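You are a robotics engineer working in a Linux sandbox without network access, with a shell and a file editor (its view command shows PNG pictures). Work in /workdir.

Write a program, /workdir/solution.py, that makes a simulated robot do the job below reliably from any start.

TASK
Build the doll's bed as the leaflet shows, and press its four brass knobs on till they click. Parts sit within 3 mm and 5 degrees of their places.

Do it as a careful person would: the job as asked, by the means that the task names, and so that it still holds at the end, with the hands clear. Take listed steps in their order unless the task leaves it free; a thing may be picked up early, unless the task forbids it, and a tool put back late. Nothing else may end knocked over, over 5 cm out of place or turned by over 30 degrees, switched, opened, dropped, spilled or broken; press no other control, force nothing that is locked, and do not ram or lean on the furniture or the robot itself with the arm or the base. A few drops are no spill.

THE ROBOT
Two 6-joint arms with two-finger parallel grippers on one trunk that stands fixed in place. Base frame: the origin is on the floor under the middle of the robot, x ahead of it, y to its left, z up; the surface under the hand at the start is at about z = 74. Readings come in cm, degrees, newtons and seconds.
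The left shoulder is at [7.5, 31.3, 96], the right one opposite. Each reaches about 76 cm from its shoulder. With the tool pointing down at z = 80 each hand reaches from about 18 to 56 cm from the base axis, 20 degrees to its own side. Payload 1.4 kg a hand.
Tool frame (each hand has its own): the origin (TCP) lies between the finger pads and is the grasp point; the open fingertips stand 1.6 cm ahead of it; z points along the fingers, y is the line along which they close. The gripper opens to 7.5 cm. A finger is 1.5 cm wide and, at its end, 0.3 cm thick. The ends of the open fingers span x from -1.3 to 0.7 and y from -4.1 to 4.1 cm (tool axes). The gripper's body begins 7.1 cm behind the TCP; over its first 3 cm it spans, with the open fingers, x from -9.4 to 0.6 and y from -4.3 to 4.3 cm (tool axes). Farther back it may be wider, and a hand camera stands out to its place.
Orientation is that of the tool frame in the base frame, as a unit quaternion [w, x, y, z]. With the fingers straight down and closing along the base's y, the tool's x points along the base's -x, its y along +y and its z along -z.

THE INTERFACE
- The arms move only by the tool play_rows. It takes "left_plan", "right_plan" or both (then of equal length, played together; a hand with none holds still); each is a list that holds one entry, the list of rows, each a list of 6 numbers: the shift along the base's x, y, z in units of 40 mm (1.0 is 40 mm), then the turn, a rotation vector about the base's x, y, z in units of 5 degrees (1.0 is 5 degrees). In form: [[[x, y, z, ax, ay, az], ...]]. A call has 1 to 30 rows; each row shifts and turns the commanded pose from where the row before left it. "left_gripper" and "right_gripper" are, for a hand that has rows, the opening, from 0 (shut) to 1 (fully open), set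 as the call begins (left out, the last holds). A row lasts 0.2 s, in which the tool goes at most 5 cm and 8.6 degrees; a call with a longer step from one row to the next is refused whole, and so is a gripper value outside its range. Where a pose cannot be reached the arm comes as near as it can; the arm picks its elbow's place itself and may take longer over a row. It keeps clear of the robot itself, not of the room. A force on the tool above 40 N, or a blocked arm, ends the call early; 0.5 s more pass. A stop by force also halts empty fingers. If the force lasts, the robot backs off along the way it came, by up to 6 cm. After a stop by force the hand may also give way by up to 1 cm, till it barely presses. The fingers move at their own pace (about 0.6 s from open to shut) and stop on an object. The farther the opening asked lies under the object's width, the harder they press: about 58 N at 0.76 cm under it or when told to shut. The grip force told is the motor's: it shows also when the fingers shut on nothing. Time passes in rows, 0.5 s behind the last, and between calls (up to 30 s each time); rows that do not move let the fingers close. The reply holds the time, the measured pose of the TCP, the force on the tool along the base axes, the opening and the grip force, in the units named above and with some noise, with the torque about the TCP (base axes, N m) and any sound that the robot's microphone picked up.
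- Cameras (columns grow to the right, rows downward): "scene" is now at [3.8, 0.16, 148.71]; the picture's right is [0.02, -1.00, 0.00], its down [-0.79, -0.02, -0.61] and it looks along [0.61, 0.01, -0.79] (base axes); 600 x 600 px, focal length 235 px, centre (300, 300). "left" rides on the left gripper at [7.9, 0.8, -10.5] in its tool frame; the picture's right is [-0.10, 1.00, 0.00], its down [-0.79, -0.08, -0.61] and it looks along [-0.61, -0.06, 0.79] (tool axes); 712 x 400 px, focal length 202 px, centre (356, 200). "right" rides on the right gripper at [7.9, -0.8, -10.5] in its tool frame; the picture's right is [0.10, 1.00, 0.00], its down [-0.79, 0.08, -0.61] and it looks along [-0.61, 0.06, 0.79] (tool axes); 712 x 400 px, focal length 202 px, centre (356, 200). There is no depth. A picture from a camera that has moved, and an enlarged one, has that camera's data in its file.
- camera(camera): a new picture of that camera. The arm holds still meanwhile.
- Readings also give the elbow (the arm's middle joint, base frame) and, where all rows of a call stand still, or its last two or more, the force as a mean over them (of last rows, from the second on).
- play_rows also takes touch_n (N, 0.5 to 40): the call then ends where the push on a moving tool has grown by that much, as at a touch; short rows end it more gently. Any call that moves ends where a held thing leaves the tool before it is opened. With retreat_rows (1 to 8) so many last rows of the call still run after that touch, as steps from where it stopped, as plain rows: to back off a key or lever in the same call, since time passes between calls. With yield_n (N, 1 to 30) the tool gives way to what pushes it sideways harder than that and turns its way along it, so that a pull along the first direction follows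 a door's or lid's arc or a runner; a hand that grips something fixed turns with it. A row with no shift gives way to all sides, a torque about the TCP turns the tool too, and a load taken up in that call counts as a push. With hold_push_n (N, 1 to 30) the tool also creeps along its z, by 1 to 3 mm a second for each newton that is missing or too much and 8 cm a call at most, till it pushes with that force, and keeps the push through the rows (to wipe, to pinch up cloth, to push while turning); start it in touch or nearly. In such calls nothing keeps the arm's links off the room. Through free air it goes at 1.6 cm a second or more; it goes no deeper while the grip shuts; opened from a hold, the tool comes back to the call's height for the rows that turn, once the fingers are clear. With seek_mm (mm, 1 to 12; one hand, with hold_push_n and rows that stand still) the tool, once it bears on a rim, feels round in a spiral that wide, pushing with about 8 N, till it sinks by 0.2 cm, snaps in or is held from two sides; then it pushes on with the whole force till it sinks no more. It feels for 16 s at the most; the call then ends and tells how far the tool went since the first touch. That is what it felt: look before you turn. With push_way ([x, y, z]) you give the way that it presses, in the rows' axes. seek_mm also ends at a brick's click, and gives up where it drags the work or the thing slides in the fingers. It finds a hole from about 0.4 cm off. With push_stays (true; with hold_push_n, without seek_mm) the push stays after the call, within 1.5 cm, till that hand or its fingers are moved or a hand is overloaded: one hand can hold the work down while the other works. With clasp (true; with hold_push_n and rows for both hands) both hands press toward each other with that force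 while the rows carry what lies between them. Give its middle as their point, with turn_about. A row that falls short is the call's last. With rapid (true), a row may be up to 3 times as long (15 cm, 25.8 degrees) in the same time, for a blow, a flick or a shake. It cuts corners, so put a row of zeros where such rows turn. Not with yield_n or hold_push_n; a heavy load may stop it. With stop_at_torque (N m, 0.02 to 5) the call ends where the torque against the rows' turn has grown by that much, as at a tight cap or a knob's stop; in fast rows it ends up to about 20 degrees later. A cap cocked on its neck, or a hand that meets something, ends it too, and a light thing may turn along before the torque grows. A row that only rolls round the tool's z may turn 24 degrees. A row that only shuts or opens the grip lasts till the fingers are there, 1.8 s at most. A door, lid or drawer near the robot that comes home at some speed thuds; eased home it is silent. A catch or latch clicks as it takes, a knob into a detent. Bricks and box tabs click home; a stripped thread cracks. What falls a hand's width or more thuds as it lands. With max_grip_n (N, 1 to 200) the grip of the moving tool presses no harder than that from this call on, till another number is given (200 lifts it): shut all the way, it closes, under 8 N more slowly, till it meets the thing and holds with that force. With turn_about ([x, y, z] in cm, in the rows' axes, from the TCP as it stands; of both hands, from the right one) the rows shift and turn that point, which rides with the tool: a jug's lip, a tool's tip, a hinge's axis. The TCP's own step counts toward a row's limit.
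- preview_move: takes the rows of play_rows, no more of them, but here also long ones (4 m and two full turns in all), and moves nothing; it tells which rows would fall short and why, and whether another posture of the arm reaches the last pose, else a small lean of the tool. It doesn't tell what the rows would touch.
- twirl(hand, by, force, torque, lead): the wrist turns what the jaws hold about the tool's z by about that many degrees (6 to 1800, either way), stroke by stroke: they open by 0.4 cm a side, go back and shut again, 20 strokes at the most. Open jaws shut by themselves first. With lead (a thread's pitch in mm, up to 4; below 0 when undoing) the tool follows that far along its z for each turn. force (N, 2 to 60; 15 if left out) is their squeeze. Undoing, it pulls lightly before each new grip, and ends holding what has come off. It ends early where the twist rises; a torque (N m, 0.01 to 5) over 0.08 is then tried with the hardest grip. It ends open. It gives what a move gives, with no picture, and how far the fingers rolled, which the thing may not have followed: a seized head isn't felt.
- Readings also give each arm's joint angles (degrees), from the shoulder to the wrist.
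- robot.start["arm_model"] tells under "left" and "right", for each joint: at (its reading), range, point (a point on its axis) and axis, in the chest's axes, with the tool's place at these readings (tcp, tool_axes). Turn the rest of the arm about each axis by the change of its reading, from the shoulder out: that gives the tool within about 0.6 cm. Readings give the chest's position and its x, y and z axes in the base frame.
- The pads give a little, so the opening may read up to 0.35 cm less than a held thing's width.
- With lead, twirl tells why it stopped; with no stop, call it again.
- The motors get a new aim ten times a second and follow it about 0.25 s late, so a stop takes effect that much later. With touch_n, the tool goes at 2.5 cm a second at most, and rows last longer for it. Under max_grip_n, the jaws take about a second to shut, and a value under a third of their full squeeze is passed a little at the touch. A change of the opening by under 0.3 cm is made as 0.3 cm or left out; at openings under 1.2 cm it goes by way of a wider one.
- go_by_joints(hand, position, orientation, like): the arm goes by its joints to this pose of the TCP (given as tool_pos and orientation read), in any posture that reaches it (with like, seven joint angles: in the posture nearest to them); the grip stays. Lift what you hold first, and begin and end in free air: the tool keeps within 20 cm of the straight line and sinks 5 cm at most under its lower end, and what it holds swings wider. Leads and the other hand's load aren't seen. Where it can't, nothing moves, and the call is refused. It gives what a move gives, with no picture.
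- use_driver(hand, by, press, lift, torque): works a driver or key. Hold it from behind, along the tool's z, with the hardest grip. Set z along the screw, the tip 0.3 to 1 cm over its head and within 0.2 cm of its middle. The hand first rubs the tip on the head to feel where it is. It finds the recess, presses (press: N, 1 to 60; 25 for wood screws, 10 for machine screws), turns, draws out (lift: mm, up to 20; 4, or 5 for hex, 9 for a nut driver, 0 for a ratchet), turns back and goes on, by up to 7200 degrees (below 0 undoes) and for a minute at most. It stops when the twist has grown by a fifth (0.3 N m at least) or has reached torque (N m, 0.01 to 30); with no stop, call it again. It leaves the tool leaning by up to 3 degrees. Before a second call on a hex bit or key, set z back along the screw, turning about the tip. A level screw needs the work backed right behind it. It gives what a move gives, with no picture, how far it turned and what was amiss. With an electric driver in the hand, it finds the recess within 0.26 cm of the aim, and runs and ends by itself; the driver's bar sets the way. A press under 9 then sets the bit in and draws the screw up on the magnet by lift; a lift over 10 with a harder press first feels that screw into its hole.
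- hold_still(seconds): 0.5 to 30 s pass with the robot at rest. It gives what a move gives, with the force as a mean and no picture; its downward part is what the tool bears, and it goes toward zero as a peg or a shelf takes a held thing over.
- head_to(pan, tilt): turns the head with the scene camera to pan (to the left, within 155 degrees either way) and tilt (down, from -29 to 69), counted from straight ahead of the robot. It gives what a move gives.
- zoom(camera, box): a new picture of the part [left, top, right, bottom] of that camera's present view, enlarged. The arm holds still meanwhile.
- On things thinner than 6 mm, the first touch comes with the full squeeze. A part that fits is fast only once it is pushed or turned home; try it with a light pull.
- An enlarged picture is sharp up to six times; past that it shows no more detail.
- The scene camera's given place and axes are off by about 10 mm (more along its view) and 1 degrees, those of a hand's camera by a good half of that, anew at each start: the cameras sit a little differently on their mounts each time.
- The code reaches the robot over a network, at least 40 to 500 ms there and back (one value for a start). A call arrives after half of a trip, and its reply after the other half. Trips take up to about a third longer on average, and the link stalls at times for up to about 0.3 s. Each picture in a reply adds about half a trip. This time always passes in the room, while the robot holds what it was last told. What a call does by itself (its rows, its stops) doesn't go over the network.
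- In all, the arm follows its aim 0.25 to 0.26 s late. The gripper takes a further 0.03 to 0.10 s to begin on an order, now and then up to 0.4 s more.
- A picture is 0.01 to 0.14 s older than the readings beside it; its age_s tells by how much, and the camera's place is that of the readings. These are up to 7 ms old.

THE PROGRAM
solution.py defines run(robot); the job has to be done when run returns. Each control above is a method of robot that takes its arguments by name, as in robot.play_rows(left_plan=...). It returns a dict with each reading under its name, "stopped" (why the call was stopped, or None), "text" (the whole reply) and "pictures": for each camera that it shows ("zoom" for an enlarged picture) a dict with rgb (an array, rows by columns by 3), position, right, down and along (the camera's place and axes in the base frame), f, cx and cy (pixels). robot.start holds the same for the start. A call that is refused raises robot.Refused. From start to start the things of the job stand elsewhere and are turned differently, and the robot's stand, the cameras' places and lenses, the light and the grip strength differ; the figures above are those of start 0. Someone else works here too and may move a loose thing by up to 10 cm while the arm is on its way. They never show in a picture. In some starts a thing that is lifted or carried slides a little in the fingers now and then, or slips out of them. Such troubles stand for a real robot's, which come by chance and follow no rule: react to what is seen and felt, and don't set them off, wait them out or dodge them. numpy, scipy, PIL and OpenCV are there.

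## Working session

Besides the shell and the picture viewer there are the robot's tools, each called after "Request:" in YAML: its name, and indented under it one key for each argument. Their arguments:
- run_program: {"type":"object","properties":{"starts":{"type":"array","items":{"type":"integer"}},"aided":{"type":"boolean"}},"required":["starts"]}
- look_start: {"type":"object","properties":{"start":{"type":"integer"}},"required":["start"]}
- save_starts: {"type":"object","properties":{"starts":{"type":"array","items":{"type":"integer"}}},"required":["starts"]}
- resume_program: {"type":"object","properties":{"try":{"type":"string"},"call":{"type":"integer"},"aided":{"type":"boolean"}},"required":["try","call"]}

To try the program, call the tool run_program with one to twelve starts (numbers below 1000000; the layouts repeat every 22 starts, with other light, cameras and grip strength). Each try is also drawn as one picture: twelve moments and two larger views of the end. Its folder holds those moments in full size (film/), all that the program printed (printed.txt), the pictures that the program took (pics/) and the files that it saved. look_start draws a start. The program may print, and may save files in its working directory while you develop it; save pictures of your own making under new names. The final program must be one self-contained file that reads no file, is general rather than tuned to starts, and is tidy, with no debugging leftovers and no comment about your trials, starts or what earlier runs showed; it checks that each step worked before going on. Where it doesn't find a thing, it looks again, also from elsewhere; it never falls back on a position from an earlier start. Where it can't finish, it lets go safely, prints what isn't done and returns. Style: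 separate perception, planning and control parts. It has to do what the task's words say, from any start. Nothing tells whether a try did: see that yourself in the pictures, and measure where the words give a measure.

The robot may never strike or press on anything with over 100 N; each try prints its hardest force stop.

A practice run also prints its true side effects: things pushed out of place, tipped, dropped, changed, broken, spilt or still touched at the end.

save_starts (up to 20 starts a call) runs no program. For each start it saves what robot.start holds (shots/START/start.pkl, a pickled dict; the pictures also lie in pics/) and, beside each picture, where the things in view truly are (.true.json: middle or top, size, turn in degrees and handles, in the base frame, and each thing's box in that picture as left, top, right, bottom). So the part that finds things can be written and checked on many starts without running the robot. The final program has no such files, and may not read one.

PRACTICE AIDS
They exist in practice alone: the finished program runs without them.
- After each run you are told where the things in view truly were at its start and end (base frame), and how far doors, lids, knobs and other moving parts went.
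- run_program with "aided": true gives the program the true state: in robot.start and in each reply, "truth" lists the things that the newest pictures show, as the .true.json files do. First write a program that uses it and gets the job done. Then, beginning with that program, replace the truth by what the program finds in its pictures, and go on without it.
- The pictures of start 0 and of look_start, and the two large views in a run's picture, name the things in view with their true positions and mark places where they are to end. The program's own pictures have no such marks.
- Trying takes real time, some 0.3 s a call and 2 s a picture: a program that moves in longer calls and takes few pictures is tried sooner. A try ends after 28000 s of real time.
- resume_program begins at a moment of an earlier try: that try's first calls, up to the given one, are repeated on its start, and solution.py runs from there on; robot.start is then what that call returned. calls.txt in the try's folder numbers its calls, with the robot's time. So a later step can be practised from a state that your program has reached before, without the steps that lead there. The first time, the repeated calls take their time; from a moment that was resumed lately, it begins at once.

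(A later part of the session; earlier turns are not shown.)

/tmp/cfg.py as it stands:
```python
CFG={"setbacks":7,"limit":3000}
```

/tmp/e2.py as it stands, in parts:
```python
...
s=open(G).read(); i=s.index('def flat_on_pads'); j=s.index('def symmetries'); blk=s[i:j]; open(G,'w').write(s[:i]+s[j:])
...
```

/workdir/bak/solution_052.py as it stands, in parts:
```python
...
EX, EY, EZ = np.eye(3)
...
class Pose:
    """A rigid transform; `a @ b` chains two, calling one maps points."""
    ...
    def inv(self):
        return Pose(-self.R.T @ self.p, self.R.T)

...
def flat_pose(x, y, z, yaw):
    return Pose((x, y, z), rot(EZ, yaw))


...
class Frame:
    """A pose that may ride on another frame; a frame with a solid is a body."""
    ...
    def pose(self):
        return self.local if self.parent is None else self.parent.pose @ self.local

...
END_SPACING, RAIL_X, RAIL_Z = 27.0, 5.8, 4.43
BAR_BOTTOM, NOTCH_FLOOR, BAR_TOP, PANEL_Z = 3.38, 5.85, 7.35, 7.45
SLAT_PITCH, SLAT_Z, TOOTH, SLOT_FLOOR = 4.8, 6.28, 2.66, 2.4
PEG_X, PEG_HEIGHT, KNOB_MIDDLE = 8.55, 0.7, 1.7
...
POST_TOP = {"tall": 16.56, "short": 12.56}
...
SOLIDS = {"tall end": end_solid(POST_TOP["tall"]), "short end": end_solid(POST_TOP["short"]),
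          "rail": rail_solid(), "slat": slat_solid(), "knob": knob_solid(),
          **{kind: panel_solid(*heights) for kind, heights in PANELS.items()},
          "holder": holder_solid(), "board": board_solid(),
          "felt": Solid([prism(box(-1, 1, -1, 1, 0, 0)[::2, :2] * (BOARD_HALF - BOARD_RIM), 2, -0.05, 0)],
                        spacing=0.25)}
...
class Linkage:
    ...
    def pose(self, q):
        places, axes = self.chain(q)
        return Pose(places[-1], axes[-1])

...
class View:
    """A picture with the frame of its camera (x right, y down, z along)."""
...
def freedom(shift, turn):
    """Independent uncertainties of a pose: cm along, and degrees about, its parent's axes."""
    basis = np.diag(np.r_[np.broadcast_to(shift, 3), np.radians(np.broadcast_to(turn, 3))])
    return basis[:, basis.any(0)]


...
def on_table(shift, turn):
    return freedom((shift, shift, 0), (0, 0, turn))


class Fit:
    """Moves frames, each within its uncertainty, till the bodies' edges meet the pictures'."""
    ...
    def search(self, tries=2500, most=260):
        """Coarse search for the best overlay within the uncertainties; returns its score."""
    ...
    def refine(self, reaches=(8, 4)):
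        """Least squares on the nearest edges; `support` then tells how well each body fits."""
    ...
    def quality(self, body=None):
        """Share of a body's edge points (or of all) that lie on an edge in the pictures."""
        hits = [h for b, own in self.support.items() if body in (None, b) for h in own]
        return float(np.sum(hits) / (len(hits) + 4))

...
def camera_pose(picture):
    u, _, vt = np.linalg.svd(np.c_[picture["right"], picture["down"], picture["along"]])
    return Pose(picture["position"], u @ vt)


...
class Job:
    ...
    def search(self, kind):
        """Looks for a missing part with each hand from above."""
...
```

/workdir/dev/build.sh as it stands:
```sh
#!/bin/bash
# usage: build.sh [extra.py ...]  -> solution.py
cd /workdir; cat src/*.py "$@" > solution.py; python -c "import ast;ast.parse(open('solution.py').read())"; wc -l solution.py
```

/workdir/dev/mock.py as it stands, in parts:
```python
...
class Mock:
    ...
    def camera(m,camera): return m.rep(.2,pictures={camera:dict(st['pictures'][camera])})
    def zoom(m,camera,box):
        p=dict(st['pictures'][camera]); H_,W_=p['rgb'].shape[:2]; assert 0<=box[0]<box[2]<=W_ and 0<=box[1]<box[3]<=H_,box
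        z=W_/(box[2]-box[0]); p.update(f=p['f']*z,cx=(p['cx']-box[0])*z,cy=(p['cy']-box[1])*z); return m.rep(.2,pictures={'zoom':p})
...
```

```bash
cd /workdir; cat > dev/fine.py <<'E'
"""fine.py FILE RUNPREFIX [starts] : fits each part separately in the last enlargements of the scene camera."""
import os; os.environ['OMP_NUM_THREADS']=os.environ['OPENBLAS_NUM_THREADS']='1'
import sys,glob,json; sys.path.insert(0,'/workdir/bak')
from solution_052 import *
from PIL import Image
for line in open(sys.argv[1]):
    name,*groups=line.strip().split('|')
    if sys.argv[3:] and name not in sys.argv[3:]: continue
    short,rails,slats,panels,knobs=[np.array([[float(v) for v in p.split(',')] for p in g.split()]) for g in groups]
    pics=[]
    for j in sorted(glob.glob(f'runs/{sys.argv[2]}_start{name}/pics/*zoom.json'),key=lambda s:-int(s.split('/')[-1].split('_')[0])):
        d=json.load(open(j))
        if d['position'][2]>140: d['rgb']=np.array(Image.open(j[:-4]+'png').convert('RGB')); pics.append(d)
        if len(pics)==3: break
    out=[]
    for pic in pics:
        tk=knobs[knobs[:,2]>91]; o=tk.mean(0); yaw=np.degrees(np.arctan2(*(o-short[0,:3])[1::-1]))-90
        cam=Frame(camera_pose(pic)); view=View(pic,cam)
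        T=Frame(flat_pose(o[0],o[1],74.9,yaw),None,SOLIDS['tall end']); S=Frame(flat_pose(*short[0,:2],74.9,yaw),None,SOLIDS['short end'])
        on=[Frame(Pose((x,0,POST_TOP[n]+KNOB_MIDDLE-0.1)),e,SOLIDS['knob']) for n,e in(('tall',T),('short',S)) for x in(-PEG_X,PEG_X)]
        pn=[Frame(Pose(EZ*PANEL_Z),e,SOLIDS[n+' panel']) for n,e in(('tall',T),('short',S))]
        rs=[Frame(flat_pose(*r[:2],74.9+RAIL_Z,yaw+90),None,SOLIDS['rail']) for r in rails]
        ss=[Frame(flat_pose(*r[:2],74.9+SLAT_Z,yaw),None,SOLIDS['slat']) for r in slats]
        B=[T,S]+on+pn+rs+ss
        f=Fit([view],B,{cam:freedom(0.8,1.0)},spacing=6); f.search(); f.refine((8,5,3))
        free={cam:freedom(0.5,0.5),T:on_table(0.06,0.5),S:on_table(0.06,0.5),**{b:on_table(0.06,0.5) for b in rs+ss},
              **{b:on_table(0.08,0.3) for b in pn},**{b:freedom((0.02,0.02,0.08),0) for b in on}}
        f=Fit([view],B,free,spacing=4).refine((5,3,3))
        rel=T.pose.inv@S.pose
        out.append('x %+.1f y %+.1f mm turn %+.2f (q %.2f)'%(10*rel.p[0],10*(rel.p[1]+27),rel.yaw,f.quality()))
    print(name,' | '.join(out),flush=True)
E
python dev/fine.py dev/end052.txt 052
```

```text
198 x -0.9 y -0.4 mm turn +0.13 (q 0.89) | x -0.3 y -0.4 mm turn +0.16 (q 0.86) | x -1.7 y -0.8 mm turn +0.08 (q 0.87)
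199 x -1.1 y -1.1 mm turn +0.04 (q 0.88) | x -1.0 y -1.4 mm turn +0.02 (q 0.86) | x -1.4 y -1.2 mm turn +0.02 (q 0.87)
200 x -1.0 y -0.5 mm turn +0.15 (q 0.89) | x -0.6 y -0.2 mm turn +0.24 (q 0.87) | x -1.4 y -0.6 mm turn +0.22 (q 0.87)
201 x -1.5 y -0.5 mm turn +0.32 (q 0.85) | x -1.2 y -0.7 mm turn +0.09 (q 0.85) | x -1.2 y -0.2 mm turn +0.12 (q 0.71)
202 x -1.6 y -0.8 mm turn -0.81 (q 0.89) | x -1.7 y -0.8 mm turn -0.79 (q 0.89) | x -0.5 y -0.5 mm turn -0.54 (q 0.84)
203 x -0.9 y -1.6 mm turn -0.48 (q 0.81) | x -0.9 y -0.2 mm turn +0.16 (q 0.81) | x -0.8 y -1.2 mm turn -0.38 (q 0.91)
204 x -1.3 y -0.6 mm turn +0.08 (q 0.84) | x -1.2 y -1.1 mm turn -0.34 (q 0.83) | x -1.3 y -0.7 mm turn -0.13 (q 0.91)
205 x -0.9 y -1.3 mm turn -0.21 (q 0.87) | x -0.9 y -1.4 mm turn -0.11 (q 0.87) | x -0.4 y -1.0 mm turn -0.02 (q 0.83)
206 x -0.6 y -0.4 mm turn +0.30 (q 0.83) | x -0.6 y +0.2 mm turn +0.73 (q 0.83) | x -0.6 y -0.6 mm turn +0.21 (q 0.91)
207 x -0.9 y -0.2 mm turn +0.57 (q 0.84) | x -1.1 y -1.4 mm turn -0.28 (q 0.84) | x -2.0 y +0.3 mm turn -0.54 (q 0.59)
208 x -0.6 y -0.6 mm turn -0.56 (q 0.89) | x -0.1 y -0.5 mm turn -0.47 (q 0.87) | x -1.3 y -0.7 mm turn -0.54 (q 0.87)
209 x -0.5 y -1.0 mm turn -0.38 (q 0.86) | x -0.9 y -0.8 mm turn -0.10 (q 0.86) | x -0.7 y -1.0 mm turn -0.06 (q 0.62)
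```

```bash
cd /workdir; for s in 208 206; do echo $s; ls runs/052_start$s/pics | grep scene.png | sort -n | tr '\n' ' '; echo; done; python - <<'E'
import glob,json
fs=sorted(glob.glob('/workdir/runs/052_start208/pics/*.png'),key=lambda s:int(s.split('/')[-1].split('_')[0]))
names=[f.split('/')[-1][:-4] for f in fs]
for i,n in enumerate(names):
    if 'scene' in n and i>10: print(names[i-6:i+4])
E
```

```text
208
000_scene.png 006_scene.png 224_scene.png 258_scene.png 1080_scene.png 1089_scene.png 
206
000_scene.png 006_scene.png 034_scene.png 052_scene.png 075_scene.png 1075_scene.png 
['205_right', '206_zoom', '207_zoom', '208_zoom', '212_right', '213_zoom', '224_scene', '225_zoom', '226_zoom', '227_zoom']
['243_zoom', '244_zoom', '247_left', '248_zoom', '253_left', '257_right', '258_scene', '259_zoom', '260_zoom', '261_zoom']
['1064_zoom', '1072_left', '1073_zoom', '1074_zoom', '1076_left', '1078_left', '1080_scene', '1081_zoom', '1082_zoom', '1083_zoom']
['1080_scene', '1081_zoom', '1082_zoom', '1083_zoom', '1085_left', '1087_left', '1089_scene', '1090_zoom', '1091_zoom', '1092_zoom']
```

```bash
cd /workdir; python - <<'E'
from PIL import Image, ImageDraw
names=['205_right','208_zoom','212_right','213_zoom','226_zoom','227_zoom','248_zoom','253_left','257_right','1072_left','1073_zoom','1082_zoom']
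W,H=420,260
im=Image.new('RGB',(W*3,H*4))
for k,n in enumerate(names):
    p=Image.open(f'runs/052_start208/pics/{n}.png').convert('RGB'); p.thumbnail((W,H)); ImageDraw.Draw(p).text((4,4),n,fill=(255,0,255)); im.paste(p,(k%3*W,k//3*H))
im.save('/tmp/m208.png')
E
sed -n '180,225p' runs/052_start208/calls.txt | awk '{printf "%s:%s:%s ",$1,$2,substr($4,1,4)}'
```

```text
180:339.1:play 181:339.3:came 182:339.7:zoom 183:342.1:play 184:343.4:play 185:345.0:play 186:346.2:play 187:347.2:play 188:348.4:play 189:349.4:play 190:350.4:go_b 191:356.0:play 192:356.3:came 193:356.7:zoom 194:357.1:zoom 195:357.5:zoom 196:363.4:play 197:363.6:came 198:364.0:zoom 199:366.4:play 200:367.8:play 201:369.3:play 202:370.8:play 203:372.0:play 204:373.2:play 205:374.4:play 206:375.3:play 207:376.3:play 208:378.5:play 209:378.8:came 210:379.2:zoom 211:379.6:zoom 212:387.1:play 213:393.2:play 214:393.4:came 215:394.4:zoom 216:397.2:play 217:398.5:play 218:400.7:play 219:400.9:came 220:408.1:play 221:409.2:play 222:413.3:play 223:413.6:came 224:414.2:came 225:414.6:zoom 
```

View /tmp/m208.png

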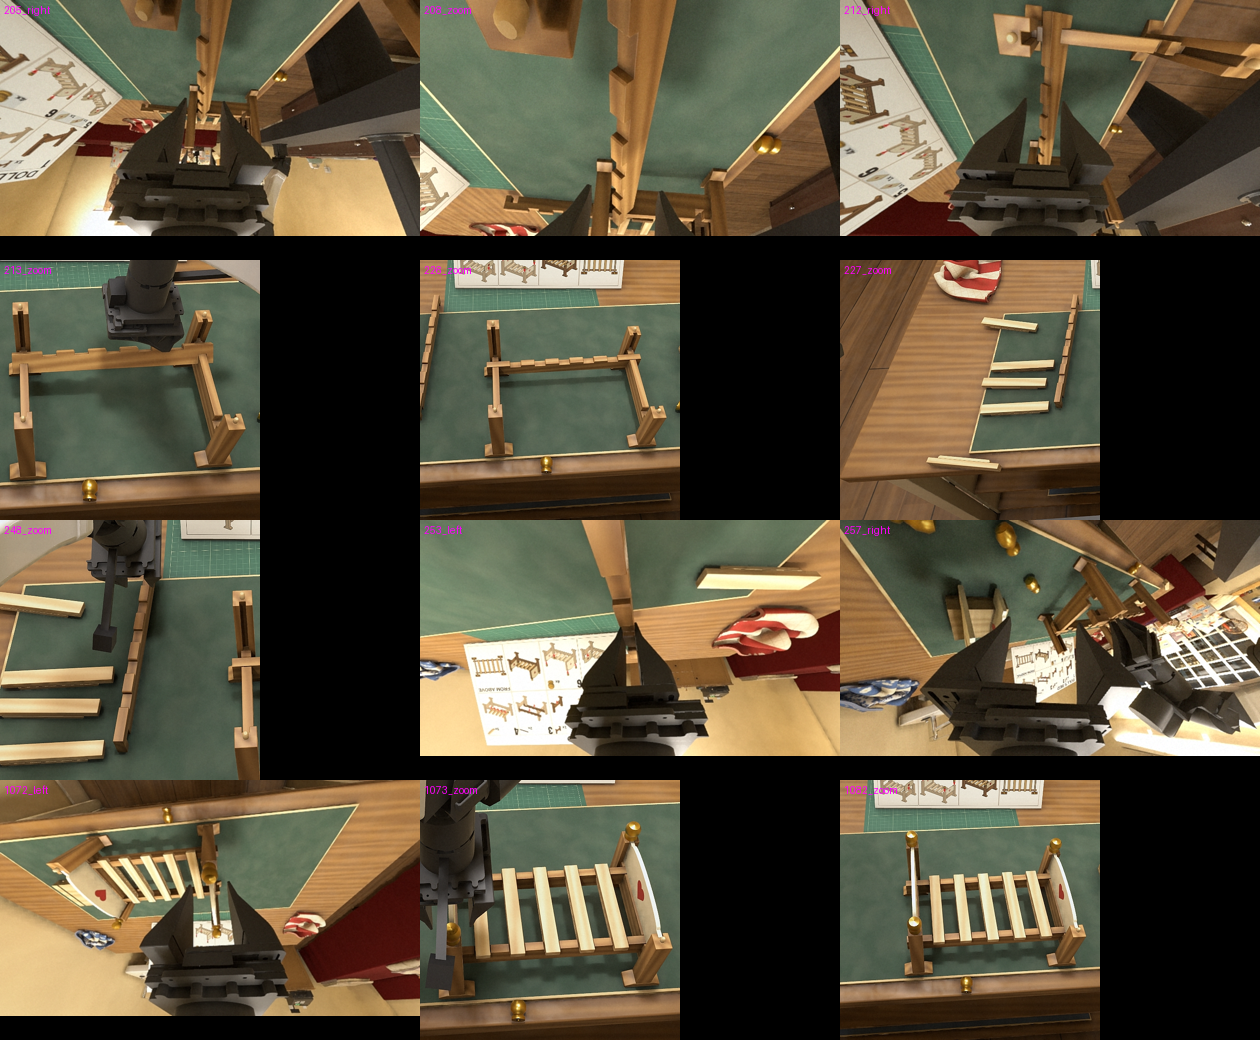

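Request:
run_program:
  starts: [210,211,212,213,214,215,216,217,218,219]
  aided: false

```text
start 210: the program ran to its end; ended at 1616 s after 946 calls; force stops 0; side effects: none; picture: runs/053_start210/film.png
truly, at the start (base frame, cm): short bed end middle [44.5, -13.7, 81.5], turned 103.0 degrees; side rail middle [52.5, 15.5, 76.4], turned 0.0 degrees; side rail middle [52.5, 20.2, 76.4], turned 0.0 degrees; bed slat middle [37.5, 38.0, 75.6], turned -69.0 degrees; bed slat middle [45.9, 5.5, 75.6], turned 85.0 degrees; bed slat middle [62.5, 40.3, 74.7], turned 0.0 degrees; bed slat middle [63.4, 30.8, 75.6], turned -9.0 degrees; bed slat middle [45.4, 29.6, 75.6], turned 103.0 degrees; tall heart panel middle [53.5, -41.0, 81.0], turned -90.0 degrees; short heart panel middle [53.5, -36.0, 78.5], turned -90.0 degrees; bed knob middle [57.6, -2.5, 76.0], turned -26.0 degrees; bed knob middle [57.0, -15.5, 76.0], turned -13.0 degrees; bed knob middle [36.2, -2.4, 76.0], turned -144.0 degrees; bed knob middle [39.9, -34.7, 76.0], turned -160.0 degrees; panel holder middle [53.5, -38.5, 76.3], turned -90.0 degrees
truly, at the end (base frame, cm): short bed end middle [45.9, -19.0, 81.5], turned 89.0 degrees; side rail middle [40.2, -5.4, 80.9], turned -90.0 degrees; side rail middle [51.8, -5.5, 80.9], turned 90.0 degrees; bed slat middle [45.9, 4.2, 82.0], turned 0.0 degrees; bed slat middle [46.1, -0.7, 82.0], turned 179.0 degrees; bed slat middle [45.9, -5.4, 82.0], turned 0.0 degrees; bed slat middle [45.9, -10.2, 82.0], turned -1.0 degrees; bed slat middle [45.9, -15.1, 82.0], turned 179.0 degrees; tall heart panel middle [46.1, 8.0, 87.9], turned -90.0 degrees; short heart panel middle [46.0, -18.9, 85.4], turned -91.0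 degrees; bed knob middle [65.1, -1.3, 76.0], turned 156.0 degrees; bed knob middle [37.5, 8.1, 92.8], turned -135.0 degrees; bed knob middle [54.5, 8.0, 92.8], turned -128.0 degrees; bed knob middle [54.4, -19.1, 88.8], turned -144.0 degrees
Setback: the fingers didn't get the knob.
Setback: no knob was within reach.
Setback: no knob was within reach.
Setback: no knob was within reach.
Setback: no knob was within reach.
Setback: no knob was within reach.
Setback: no knob was within reach.
Setback: no knob was within reach.
Setback: no knob was within reach.
Not done: the near knob of the short end isn't in.

start 211: the program ran to its end; ended at 1536 s after 1157 calls; force stops 0; side effects: none; picture: runs/053_start211/film.png
truly, at the start (base frame, cm): short bed end middle [51.2, -20.1, 81.5], turned 78.0 degrees; side rail middle [47.5, 10.5, 76.4], turned 0.0 degrees; side rail middle [47.5, 15.2, 76.4], turned 0.0 degrees; bed slat middle [39.1, 23.6, 75.6], turned -132.0 degrees; bed slat middle [49.5, 31.7, 75.6], turned -78.0 degrees; bed slat middle [31.7, 1.7, 75.6], turned 72.0 degrees; bed slat middle [56.9, 19.9, 75.6], turned 172.0 degrees; bed slat middle [60.1, 32.5, 75.6], turned -94.0 degrees; tall heart panel middle [48.5, -46.0, 81.0], turned -90.0 degrees; short heart panel middle [48.5, -41.0, 78.5], turned -90.0 degrees; bed knob middle [31.2, -11.1, 76.0], turned 21.0 degrees; bed knob middle [38.4, -22.5, 76.0], turned -120.0 degrees; bed knob middle [42.8, -12.2, 76.0], turned -151.0 degrees; green felt board middle [49.0, -10.0, 74.4], turned -90.0 degrees; tall bed end middle [56.0, 3.5, 83.5], turned -90.0 degrees; panel holder middle [48.5, -43.5, 76.3], turned -90.0 degrees
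truly, at the end (base frame, cm): short bed end middle [41.3, -25.3, 81.5], turned 91.0 degrees; side rail middle [47.1, -11.7, 80.9], turned 90.0 degrees; side rail middle [35.4, -11.9, 80.9], turned -90.0 degrees; bed slat middle [41.1, -2.2, 82.0], turned -179.0 degrees; bed slat middle [41.1, -7.0, 82.0], turned 1.0 degrees; bed slat middle [41.3, -21.4, 82.0], turned 1.0 degrees; bed slat middle [41.1, -16.6, 82.0], turned -179.0 degrees; bed slat middle [41.3, -11.8, 82.0], turned -180.0 degrees; tall heart panel middle [41.1, 1.7, 87.9], turned -89.0 degrees; short heart panel middle [41.3, -25.2, 85.4], turned -89.0 degrees; bed knob middle [49.8, -25.2, 88.8], turned -179.0 degrees; bed knob middle [32.8, -25.4, 88.8], turned 120.0 degrees; bed knob middle [32.6, 1.6, 92.8], turned -91.0 degrees; bed knob middle [49.6, 1.8, 92.8], turned -119.0 degrees
The bed is built and all four knobs have clicked.

start 212: the program ran to its end; ended at 2116 s after 1229 calls; force stops 0; side effects: none; picture: runs/053_start212/film.png
truly, at the start (base frame, cm): short bed end middle [53.4, -4.6, 81.5], turned -141.0 degrees; side rail middle [52.5, 30.5, 76.4], turned 0.0 degrees; side rail middle [52.5, 35.2, 76.4], turned 0.0 degrees; bed slat middle [40.5, 20.4, 75.6], turned -33.0 degrees; bed slat middle [43.7, 47.7, 75.6], turned -102.0 degrees; bed slat middle [49.9, 46.0, 75.6], turned -90.0 degrees; bed slat middle [55.1, 46.0, 75.6], turned -90.0 degrees; bed slat middle [67.1, 42.0, 75.6], turned 166.0 degrees; tall heart panel middle [53.5, -26.0, 81.0], turned -90.0 degrees; short heart panel middle [53.5, -21.0, 78.5], turned -90.0 degrees; bed knob middle [58.0, -38.1, 75.1], turned 81.0 degrees; bed knob middle [42.3, 0.8, 76.0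], turned 167.0 degrees; bed knob middle [41.4, -9.2, 76.0], turned 110.0 degrees; bed knob middle [40.6, -20.8, 76.0], turned 176.0 degrees; panel holder middle [53.5, -23.5, 76.3], turned -90.0 degrees
truly, at the end (base frame, cm): short bed end middle [48.9, -11.1, 81.5], turned -83.0 degrees; side rail middle [41.8, 1.7, 80.9], turned -84.0 degrees; side rail middle [53.4, 3.0, 80.9], turned 95.0 degrees; bed slat middle [46.6, 11.9, 82.0], turned 6.0 degrees; bed slat middle [48.5, -7.2, 82.0], turned -174.0 degrees; bed slat middle [47.1, 7.1, 82.0], turned -174.0 degrees; bed slat middle [48.0, -2.4, 82.0], turned -174.0 degrees; bed slat middle [47.6, 2.3, 82.0], turned -174.0 degrees; tall heart panel middle [46.3, 15.7, 87.9], turned -84.0 degrees; short heart panel middle [48.9, -11.1, 85.4], turned -83.0 degrees; bed knob middle [40.4, -12.1, 88.8], turned 54.0 degrees; bed knob middle [57.4, -10.1, 88.8], turned -128.0 degrees; bed knob middle [54.8, 16.6, 92.8], turned -147.0 degrees; bed knob middle [37.9, 14.9, 92.8], turned -123.0 degrees
The bed is built and all four knobs have clicked.

start 213: the program ran to its end; ended at 1729 s after 915 calls; force stops 0; side effects: none; picture: runs/053_start213/film.png
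truly, at the start (base frame, cm): short bed end middle [50.0, -31.5, 81.5], turned -90.0 degrees; side rail middle [47.5, 10.5, 76.4], turned 0.0 degrees; side rail middle [52.2, -12.6, 76.4], turned 2.0 degrees; bed slat middle [29.1, 15.7, 74.7], turned -90.0 degrees; bed slat middle [46.1, 33.2, 75.6], turned -159.0 degrees; bed slat middle [47.0, -1.9, 75.6], turned -176.0 degrees; bed slat middle [64.9, 27.5, 75.6], turned -108.0 degrees; bed slat middle [32.9, 32.4, 75.6], turned -114.0 degrees; tall heart panel middle [48.5, -46.0, 81.0], turned -90.0 degrees; short heart panel middle [48.5, -41.0, 78.5], turned -90.0 degrees; bed knob middle [46.6, -24.0, 76.0], turned -39.0 degrees; bed knob middle [38.0, -50.3, 76.0], turned -81.0 degrees; bed knob middle [45.7, -19.1, 76.0], turned 25.0 degrees; bed knob middle [38.7, -23.6, 76.0], turned -21.0 degrees; green felt board middle [49.0, -10.0, 74.4], turned -90.0 degrees; tall bed end middle [56.0, 3.5, 83.5], turned -90.0 degrees
truly, at the end (base frame, cm): short bed end middle [41.0, -26.9, 81.5], turned -90.0 degrees; side rail middle [35.2, -13.4, 80.9], turned 90.0 degrees; side rail middle [46.8, -13.4, 80.9], turned 90.0 degrees; bed slat middle [41.0, -3.8, 82.0], turned 0.0 degrees; bed slat middle [41.0, -23.0, 82.0], turned -180.0 degrees; bed slat middle [41.1, -8.6, 82.0], turned -180.0 degrees; bed slat middle [41.0, -13.4, 82.0], turned -180.0 degrees; bed slat middle [41.1, -18.2, 82.0], turned 180.0 degrees; tall heart panel middle [40.9, 0.0, 87.9], turned -90.0 degrees; short heart panel middle [41.1, -26.9, 85.4], turned -89.0 degrees; bed knob middle [32.5, 0.1, 92.8], turned -111.0 degrees; bed knob middle [49.5, -26.8, 88.8], turned -134.0 degrees; bed knob middle [49.5, 0.1, 92.8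], turned -135.0 degrees; bed knob middle [32.5, -27.0, 88.8], turned 89.0 degrees
Setback: the slat isn't where it was.
The bed is built and all four knobs have clicked.

start 214: the program ran to its end; ended at 263 s after 114 calls; force stops 0; side effects: none; picture: runs/053_start214/film.png
truly, at the start (base frame, cm): short bed end middle [39.5, -42.7, 81.5], turned 78.0 degrees; side rail middle [47.8, -13.3, 76.4], turned 174.0 degrees; side rail middle [47.5, 5.2, 76.4], turned 0.0 degrees; bed slat middle [34.3, 21.1, 75.6], turned 84.0 degrees; bed slat middle [39.7, 16.0, 75.6], turned -90.0 degrees; bed slat middle [44.9, 16.0, 75.6], turned -90.0 degrees; bed slat middle [61.5, 16.6, 75.6], turned 79.0 degrees; bed slat middle [55.3, 16.0, 75.6], turned -90.0 degrees; tall heart panel middle [48.5, -56.0, 81.0], turned -90.0 degrees; short heart panel middle [48.5, -51.0, 78.5], turned -90.0 degrees; bed knob middle [35.5, -5.4, 76.0], turned 178.0 degrees; bed knob middle [40.4, -34.4, 76.0], turned 106.0 degrees; bed knob middle [38.8, -27.6, 76.0], turned -82.0 degrees; green felt board middle [49.0, -20.0, 74.4], turned -90.0 degrees; panel holder middle [48.5, -53.5, 76.3], turned -90.0 degrees; tall bed end middle [56.0, -6.5, 83.5], turned -90.0 degrees
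truly, at the end (base frame, cm): short bed end middle [39.5, -42.7, 81.5], turned 78.0 degrees; side rail middle [47.8, -13.3, 76.4], turned 174.0 degrees; side rail middle [47.5, 5.2, 76.4], turned 0.0 degrees; bed slat middle [34.3, 21.1, 75.6], turned 84.0 degrees; bed slat middle [39.7, 16.0, 75.6], turned -90.0 degrees; bed slat middle [44.9, 16.0, 75.6], turned -90.0 degrees; bed slat middle [61.5, 16.6, 75.6], turned 78.0 degrees; bed slat middle [55.3, 16.0, 75.6], turned -90.0 degrees; tall heart panel middle [48.5, -56.0, 81.0], turned -90.0 degrees; short heart panel middle [48.5, -51.0, 78.5], turned -90.0 degrees; bed knob middle [35.6, -5.7, 76.0], turned -92.0 degrees; bed knob middle [40.2, -34.5, 76.0], turned -164.0 degrees; bed knob middle [38.7, -27.7, 76.0], turned -171.0 degrees
Setback: the fingers didn't get the knob.
Setback: the fingers didn't get the knob.
Setback: the fingers didn't get the knob.
Setback: the fingers didn't get the knob.
Setback: the fingers didn't get the knob.
Setback: the fingers didn't get the knob.
Setback: the fingers didn't get the knob.
Setback: the fingers didn't get the knob.
Not done: the tall end isn't in; the short end isn't in; the far rail isn't in; the near rail isn't in; the slat 5 isn't in; the slat 1 isn't in; the slat 4 isn't in; the slat 2 isn't in; the slat 3 isn't in; the tall panel isn't in; the short panel isn't in; the far knob of the tall end isn't in; the far knob of the short end isn't in; the near knob of the tall end isn't in; the near knob of the short end isn't in.

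start 215: the program ran to its end; ended at 1262 s after 913 calls; force stops 0; side effects: none; picture: runs/053_start215/film.png
truly, at the start (base frame, cm): short bed end middle [63.0, -15.6, 81.5], turned 73.0 degrees; side rail middle [52.5, 20.5, 76.4], turned 0.0 degrees; side rail middle [52.5, 25.2, 76.4], turned 0.0 degrees; bed slat middle [39.5, 36.0, 75.6], turned -90.0 degrees; bed slat middle [44.7, 36.0, 75.6], turned -90.0 degrees; bed slat middle [49.9, 36.0, 75.6], turned -90.0 degrees; bed slat middle [55.1, 36.0, 75.6], turned -90.0 degrees; bed slat middle [65.2, 37.6, 75.6], turned -132.0 degrees; tall heart panel middle [53.5, -36.0, 81.0], turned -90.0 degrees; short heart panel middle [53.5, -31.0, 78.5], turned -90.0 degrees; bed knob middle [42.4, -46.2, 75.1], turned 89.0 degrees; bed knob middle [48.0, -7.0, 76.0], turned 173.0 degrees; bed knob middle [41.5, -20.9, 76.0], turned 101.0 degrees; bed knob middle [48.7, -25.5, 76.0], turned 96.0 degrees; panel holder middle [53.5, -33.5, 76.3], turned -90.0 degrees
truly, at the end (base frame, cm): short bed end middle [46.2, -15.3, 81.5], turned 90.0 degrees; side rail middle [52.1, -1.9, 80.9], turned 89.0 degrees; side rail middle [40.5, -1.7, 80.9], turned -90.0 degrees; bed slat middle [46.4, 7.8, 82.0], turned 180.0 degrees; bed slat middle [46.2, -11.4, 82.0], turned 180.0 degrees; bed slat middle [46.3, 3.0, 82.0], turned 180.0 degrees; bed slat middle [46.3, -6.6, 82.0], turned 180.0 degrees; bed slat middle [46.4, -1.8, 82.0], turned 180.0 degrees; tall heart panel middle [46.5, 11.6, 87.9], turned -90.0 degrees; short heart panel middle [46.3, -15.3, 85.4], turned -91.0 degrees; bed knob middle [54.9, 11.6, 92.8], turned -150.0 degrees; bed knob middle [54.7, -15.3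, 88.8], turned -164.0 degrees; bed knob middle [37.9, 11.7, 92.8], turned -144.0 degrees; bed knob middle [37.7, -15.2, 88.8], turned 120.0 degrees
The bed is built and all four knobs have clicked.

start 216: the program ran to its end; ended at 1731 s after 1066 calls; force stops 0; side effects: none; picture: runs/053_start216/film.png
truly, at the start (base frame, cm): short bed end middle [57.0, -2.9, 81.5], turned -107.0 degrees; side rail middle [52.5, 25.5, 76.4], turned 0.0 degrees; side rail middle [52.5, 30.2, 76.4], turned 0.0 degrees; bed slat middle [39.9, 45.0, 75.6], turned 80.0 degrees; bed slat middle [44.7, 41.0, 75.6], turned -90.0 degrees; bed slat middle [54.0, 44.5, 75.6], turned -114.0 degrees; bed slat middle [46.4, 15.4, 75.6], turned -98.0 degrees; bed slat middle [63.6, 45.9, 75.6], turned -63.0 degrees; tall heart panel middle [53.5, -31.0, 81.0], turned -90.0 degrees; short heart panel middle [53.5, -26.0, 78.5], turned -90.0 degrees; bed knob middle [43.1, -41.1, 75.1], turned 113.0 degrees; bed knob middle [42.2, -12.4, 76.0], turned -107.0 degrees; bed knob middle [41.9, -21.5, 76.0], turned 9.0 degrees; bed knob middle [54.4, -17.7, 76.0], turned -144.0 degrees; panel holder middle [53.5, -28.5, 76.3], turned -90.0 degrees
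truly, at the end (base frame, cm): short bed end middle [46.9, -9.4, 81.5], turned -88.0 degrees; side rail middle [40.8, 3.9, 80.9], turned -89.0 degrees; side rail middle [52.4, 4.2, 80.9], turned 91.0 degrees; bed slat middle [46.7, -0.7, 82.0], turned 2.0 degrees; bed slat middle [46.4, 13.7, 82.0], turned -178.0 degrees; bed slat middle [46.9, -5.5, 82.0], turned -178.0 degrees; bed slat middle [46.5, 8.9, 82.0], turned -178.0 degrees; bed slat middle [46.6, 4.1, 82.0], turned 2.0 degrees; tall heart panel middle [46.2, 17.5, 87.9], turned -88.0 degrees; short heart panel middle [46.9, -9.5, 85.4], turned -88.0 degrees; bed knob middle [38.4, -9.7, 88.8], turned 162.0 degrees; bed knob middle [54.8, 17.8, 92.8], turned -164.0 degrees; bed knob middle [55.4, -9.2, 88.8], turned -78.0 degrees; bed knob middle [37.8, 17.3, 92.8], turned -165.0 degrees
The bed is built and all four knobs have clicked.

start 217: the program ran to its end; ended at 1901 s after 1092 calls; force stops 0; side effects: none; picture: runs/053_start217/film.png
truly, at the start (base frame, cm): short bed end middle [58.6, -12.7, 81.5], turned -47.0 degrees; side rail middle [52.5, 25.5, 76.4], turned 0.0 degrees; side rail middle [69.8, 30.2, 76.4], turned -6.0 degrees; bed slat middle [35.3, 44.5, 75.4], turned -82.0 degrees; bed slat middle [44.7, 41.0, 75.6], turned -90.0 degrees; bed slat middle [48.7, 47.5, 75.6], turned 91.0 degrees; bed slat middle [55.1, 41.0, 75.6], turned -90.0 degrees; bed slat middle [67.4, 36.3, 75.6], turned 171.0 degrees; tall heart panel middle [53.5, -31.0, 81.0], turned -90.0 degrees; short heart panel middle [53.5, -26.0, 78.5], turned -90.0 degrees; bed knob middle [37.9, -2.5, 76.0], turned -101.0 degrees; bed knob middle [42.0, -16.6, 76.0], turned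 -120.0 degrees; bed knob middle [45.9, -1.4, 76.0], turned 41.0 degrees; bed knob middle [47.2, -40.7, 75.1], turned -94.0 degrees; panel holder middle [53.5, -28.5, 76.3], turned -90.0 degrees; green felt board middle [54.0, 5.0, 74.4], turned -90.0 degrees
truly, at the end (base frame, cm): short bed end middle [46.7, -16.4, 81.5], turned -89.0 degrees; side rail middle [52.4, -2.8, 80.9], turned 91.0 degrees; side rail middle [40.8, -3.0, 80.9], turned -89.0 degrees; bed slat middle [46.5, -2.9, 82.0], turned -179.0 degrees; bed slat middle [46.5, 6.7, 82.0], turned -179.0 degrees; bed slat middle [46.7, -12.5, 82.0], turned 1.0 degrees; bed slat middle [46.6, 1.9, 82.0], turned -179.0 degrees; bed slat middle [46.7, -7.7, 82.0], turned -179.0 degrees; tall heart panel middle [46.4, 10.5, 87.9], turned -89.0 degrees; short heart panel middle [46.8, -16.4, 85.4], turned -89.0 degrees; bed knob middle [55.0, 10.7, 92.8], turned -162.0 degrees; bed knob middle [55.2, -16.3, 88.8], turned -143.0 degrees; bed knob middle [38.0, 10.5, 92.8], turned 146.0 degrees; bed knob middle [38.2, -16.5, 88.8], turned 141.0 degrees
Setback: the rail is held too far from where it should be.
The bed is built and all four knobs have clicked.

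start 218: the program ran to its end; ended at 1597 s after 863 calls; force stops 0; side effects: none; picture: runs/053_start218/film.png
truly, at the start (base frame, cm): short bed end middle [50.0, -21.5, 81.5], turned -90.0 degrees; side rail middle [47.5, 20.5, 76.4], turned 0.0 degrees; side rail middle [47.5, 25.2, 76.4], turned 0.0 degrees; bed slat middle [60.3, 29.6, 75.6], turned 171.0 degrees; bed slat middle [39.7, 36.0, 75.6], turned -90.0 degrees; bed slat middle [44.9, 36.0, 75.6], turned -90.0 degrees; bed slat middle [50.8, 41.1, 75.6], turned 98.0 degrees; bed slat middle [60.2, 39.8, 75.6], turned -134.0 degrees; tall heart panel middle [48.5, -36.0, 81.0], turned -90.0 degrees; short heart panel middle [48.5, -31.0, 78.5], turned -90.0 degrees; bed knob middle [37.5, -26.6, 76.0], turned 161.0 degrees; bed knob middle [49.3, -11.4, 76.0], turned -104.0 degrees; bed knob middle [39.3, -41.0, 76.0], turned 129.0 degrees; bed knob middle [45.3, -8.5, 76.0], turned 118.0 degrees; panel holder middle [48.5, -33.5, 76.3], turned -90.0 degrees; green felt board middle [49.0, 0.0, 74.4], turned -90.0 degrees
truly, at the end (base frame, cm): short bed end middle [41.7, -16.8, 81.5], turned -89.0 degrees; side rail middle [35.8, -3.4, 80.9], turned -90.0 degrees; side rail middle [47.5, -3.3, 80.9], turned 90.0 degrees; bed slat middle [41.7, -8.1, 82.0], turned -179.0 degrees; bed slat middle [41.5, 6.2, 82.0], turned -179.0 degrees; bed slat middle [41.7, -13.0, 82.0], turned -179.0 degrees; bed slat middle [41.6, 1.4, 82.0], turned 1.0 degrees; bed slat middle [41.6, -3.3, 82.0], turned -179.0 degrees; tall heart panel middle [41.6, 10.1, 87.9], turned -89.0 degrees; short heart panel middle [41.8, -16.8, 85.4], turned -89.0 degrees; bed knob middle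 [33.1, 10.0, 92.8], turned -119.0 degrees; bed knob middle [50.1, 10.2, 92.8], turned -124.0 degrees; bed knob middle [50.2, -16.7, 88.8], turned -142.0 degrees; bed knob middle [33.2, -16.9, 88.8], turned -87.0 degrees
Setback: the short end left the fingers.
Setback: the knob left the fingers.
The bed is built and all four knobs have clicked.

start 219: the program ran to its end; ended at 1523 s after 1078 calls; force stops 0; side effects: none; picture: runs/053_start219/film.png
truly, at the start (base frame, cm): short bed end middle [54.3, -15.0, 81.5], turned -151.0 degrees; side rail middle [52.5, 20.5, 76.4], turned 0.0 degrees; side rail middle [52.5, 25.2, 76.4], turned 0.0 degrees; bed slat middle [39.5, 36.0, 75.6], turned -90.0 degrees; bed slat middle [44.3, 43.3, 75.6], turned -100.0 degrees; bed slat middle [49.9, 36.0, 75.6], turned -90.0 degrees; bed slat middle [64.2, 35.2, 75.6], turned 153.0 degrees; bed slat middle [42.1, 11.2, 75.6], turned 155.0 degrees; tall heart panel middle [53.5, -36.0, 81.0], turned -90.0 degrees; short heart panel middle [53.5, -31.0, 78.5], turned -90.0 degrees; bed knob middle [37.8, -11.6, 76.0], turned -164.0 degrees; bed knob middle [52.7, 4.0, 76.0], turned -104.0 degrees; bed knob middle [51.1, -43.4, 76.0], turned 91.0 degrees; bed knob middle [43.3, -14.6, 76.0], turned 18.0 degrees; green felt board middle [54.0, 0.0, 74.4], turned -90.0 degrees; panel holder middle [53.5, -33.5, 76.3], turned -90.0 degrees
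truly, at the end (base frame, cm): short bed end middle [45.9, -17.0, 81.5], turned -90.0 degrees; side rail middle [40.2, -3.5, 80.9], turned -91.0 degrees; side rail middle [51.8, -3.5, 80.9], turned 89.0 degrees; bed slat middle [46.1, 6.1, 82.0], turned 180.0 degrees; bed slat middle [46.0, -13.1, 82.0], turned 180.0 degrees; bed slat middle [46.1, 1.3, 82.0], turned 180.0 degrees; bed slat middle [46.0, -3.5, 82.0], turned 179.0 degrees; bed slat middle [45.9, -8.3, 82.0], turned 180.0 degrees; tall heart panel middle [46.1, 10.0, 87.9], turned -90.0 degrees; short heart panel middle [45.9, -17.0, 85.4], turned -90.0 degrees; bed knob middle [54.4, -17.1, 88.8], turned -167.0 degrees; bed knob middle [54.6, 10.0, 92.8], turned -104.0 degrees; bed knob middle [37.4, -16.9, 88.8], turned -102.0 degrees; bed knob middle [37.6, 10.1, 92.8], turned -165.0 degrees
The bed is built and all four knobs have clicked.
```

```bash
cd /workdir; ls runs/053_start214/pics | grep png | sort -n | tr '\n' ' '; echo; awk '{printf "%s:%s:%s ",$1,$2,substr($4,1,4)}' runs/053_start214/calls.txt; cat dev/b.sh; wc -l dev/harness.py
```

```text
000_left.png 000_right.png 000_scene.png 006_scene.png 007_zoom.png 008_zoom.png 009_zoom.png 012_left.png 014_left.png 019_right.png 022_right.png 025_right.png 026_zoom.png 035_scene.png 036_zoom.png 037_zoom.png 038_zoom.png 041_right.png 042_zoom.png 053_scene.png 054_zoom.png 055_zoom.png 056_zoom.png 059_right.png 060_zoom.png 069_scene.png 070_zoom.png 071_zoom.png 072_zoom.png 075_right.png 076_zoom.png 083_scene.png 084_zoom.png 085_zoom.png 086_zoom.png 089_right.png 090_zoom.png 098_scene.png 099_zoom.png 100_zoom.png 101_zoom.png 104_right.png 105_zoom.png 112_scene.png 113_zoom.png 114_zoom.png 115_zoom.png 117_right.png 118_zoom.png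 125_scene.png 126_zoom.png 127_zoom.png 128_zoom.png 130_right.png 131_zoom.png 
1:1.1:go_b 2:4.5:play 3:5.8:go_b 4:9.3:play 5:9.8:came 6:11.1:zoom 7:12.0:zoom 8:12.7:zoom 9:24.3:play 10:24.8:came 11:29.0:play 12:29.5:came 13:34.2:play 14:38.4:play 15:38.8:came 16:43.5:play 17:44.0:came 18:53.4:play 19:53.9:came 20:54.8:zoom 21:58.6:play 22:60.2:play 23:61.6:play 24:64.0:play 25:69.2:play 26:69.8:came 27:70.5:zoom 28:71.2:zoom 29:72.0:zoom 30:80.2:play 31:80.7:came 32:81.7:zoom 33:85.1:play 34:86.7:play 35:88.4:play 36:89.7:play 37:92.3:play 38:98.5:play 39:99.8:go_b 40:100.2:came 41:101.0:zoom 42:101.7:zoom 43:102.5:zoom 44:110.7:play 45:111.2:came 46:112.1:zoom 47:115.1:play 48:116.8:play 49:118.2:play 50:119.6:play 51:122.0:play 52:128.7:play 53:129.2:came 54:129.9:zoom 55:130.6:zoom 56:131.3:zoom 57:138.2:play 58:138.7:came 59:139.7:zoom 60:143.5:play 61:145.0:play 62:146.6:play 63:149.0:play 64:154.3:play 65:154.8:came 66:155.5:zoom 67:156.3:zoom 68:157.1:zoom 69:163.6:play 70:164.1:came 71:164.9:zoom 72:168.2:play 73:169.8:play 74:171.7:play 75:174.1:play 76:179.3:play 77:180.4:go_b 78:180.9:came 79:181.6:zoom 80:182.3:zoom 81:183.0:zoom 82:191.4:play 83:191.8:came 84:192.7:zoom 85:195.8:play 86:197.3:play 87:198.9:play 88:201.4:play 89:208.1:play 90:208.6:came 91:209.3:zoom 92:210.0:zoom 93:210.8:zoom 94:217.7:play 95:218.2:came 96:219.2:zoom 97:223.0:play 98:224.4:play 99:226.2:play 100:228.6:play 101:233.8:play 102:234.3:came 103:235.1:zoom 104:235.8:zoom 105:236.5:zoom 106:244.6:play 107:245.0:came 108:246.0:zoom 109:249.4:play 110:251.1:play 111:252.5:play 112:255.0:play 113:261.2:play 114:262.4:go_b #!/bin/bash
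cd /workdir; echo "CFG=$(cat dev/cfg.json)" > /tmp/cfg.py; dev/build.sh dev/state.py /tmp/cfg.py dev/harness.py "$@"
124 dev/harness.py
```

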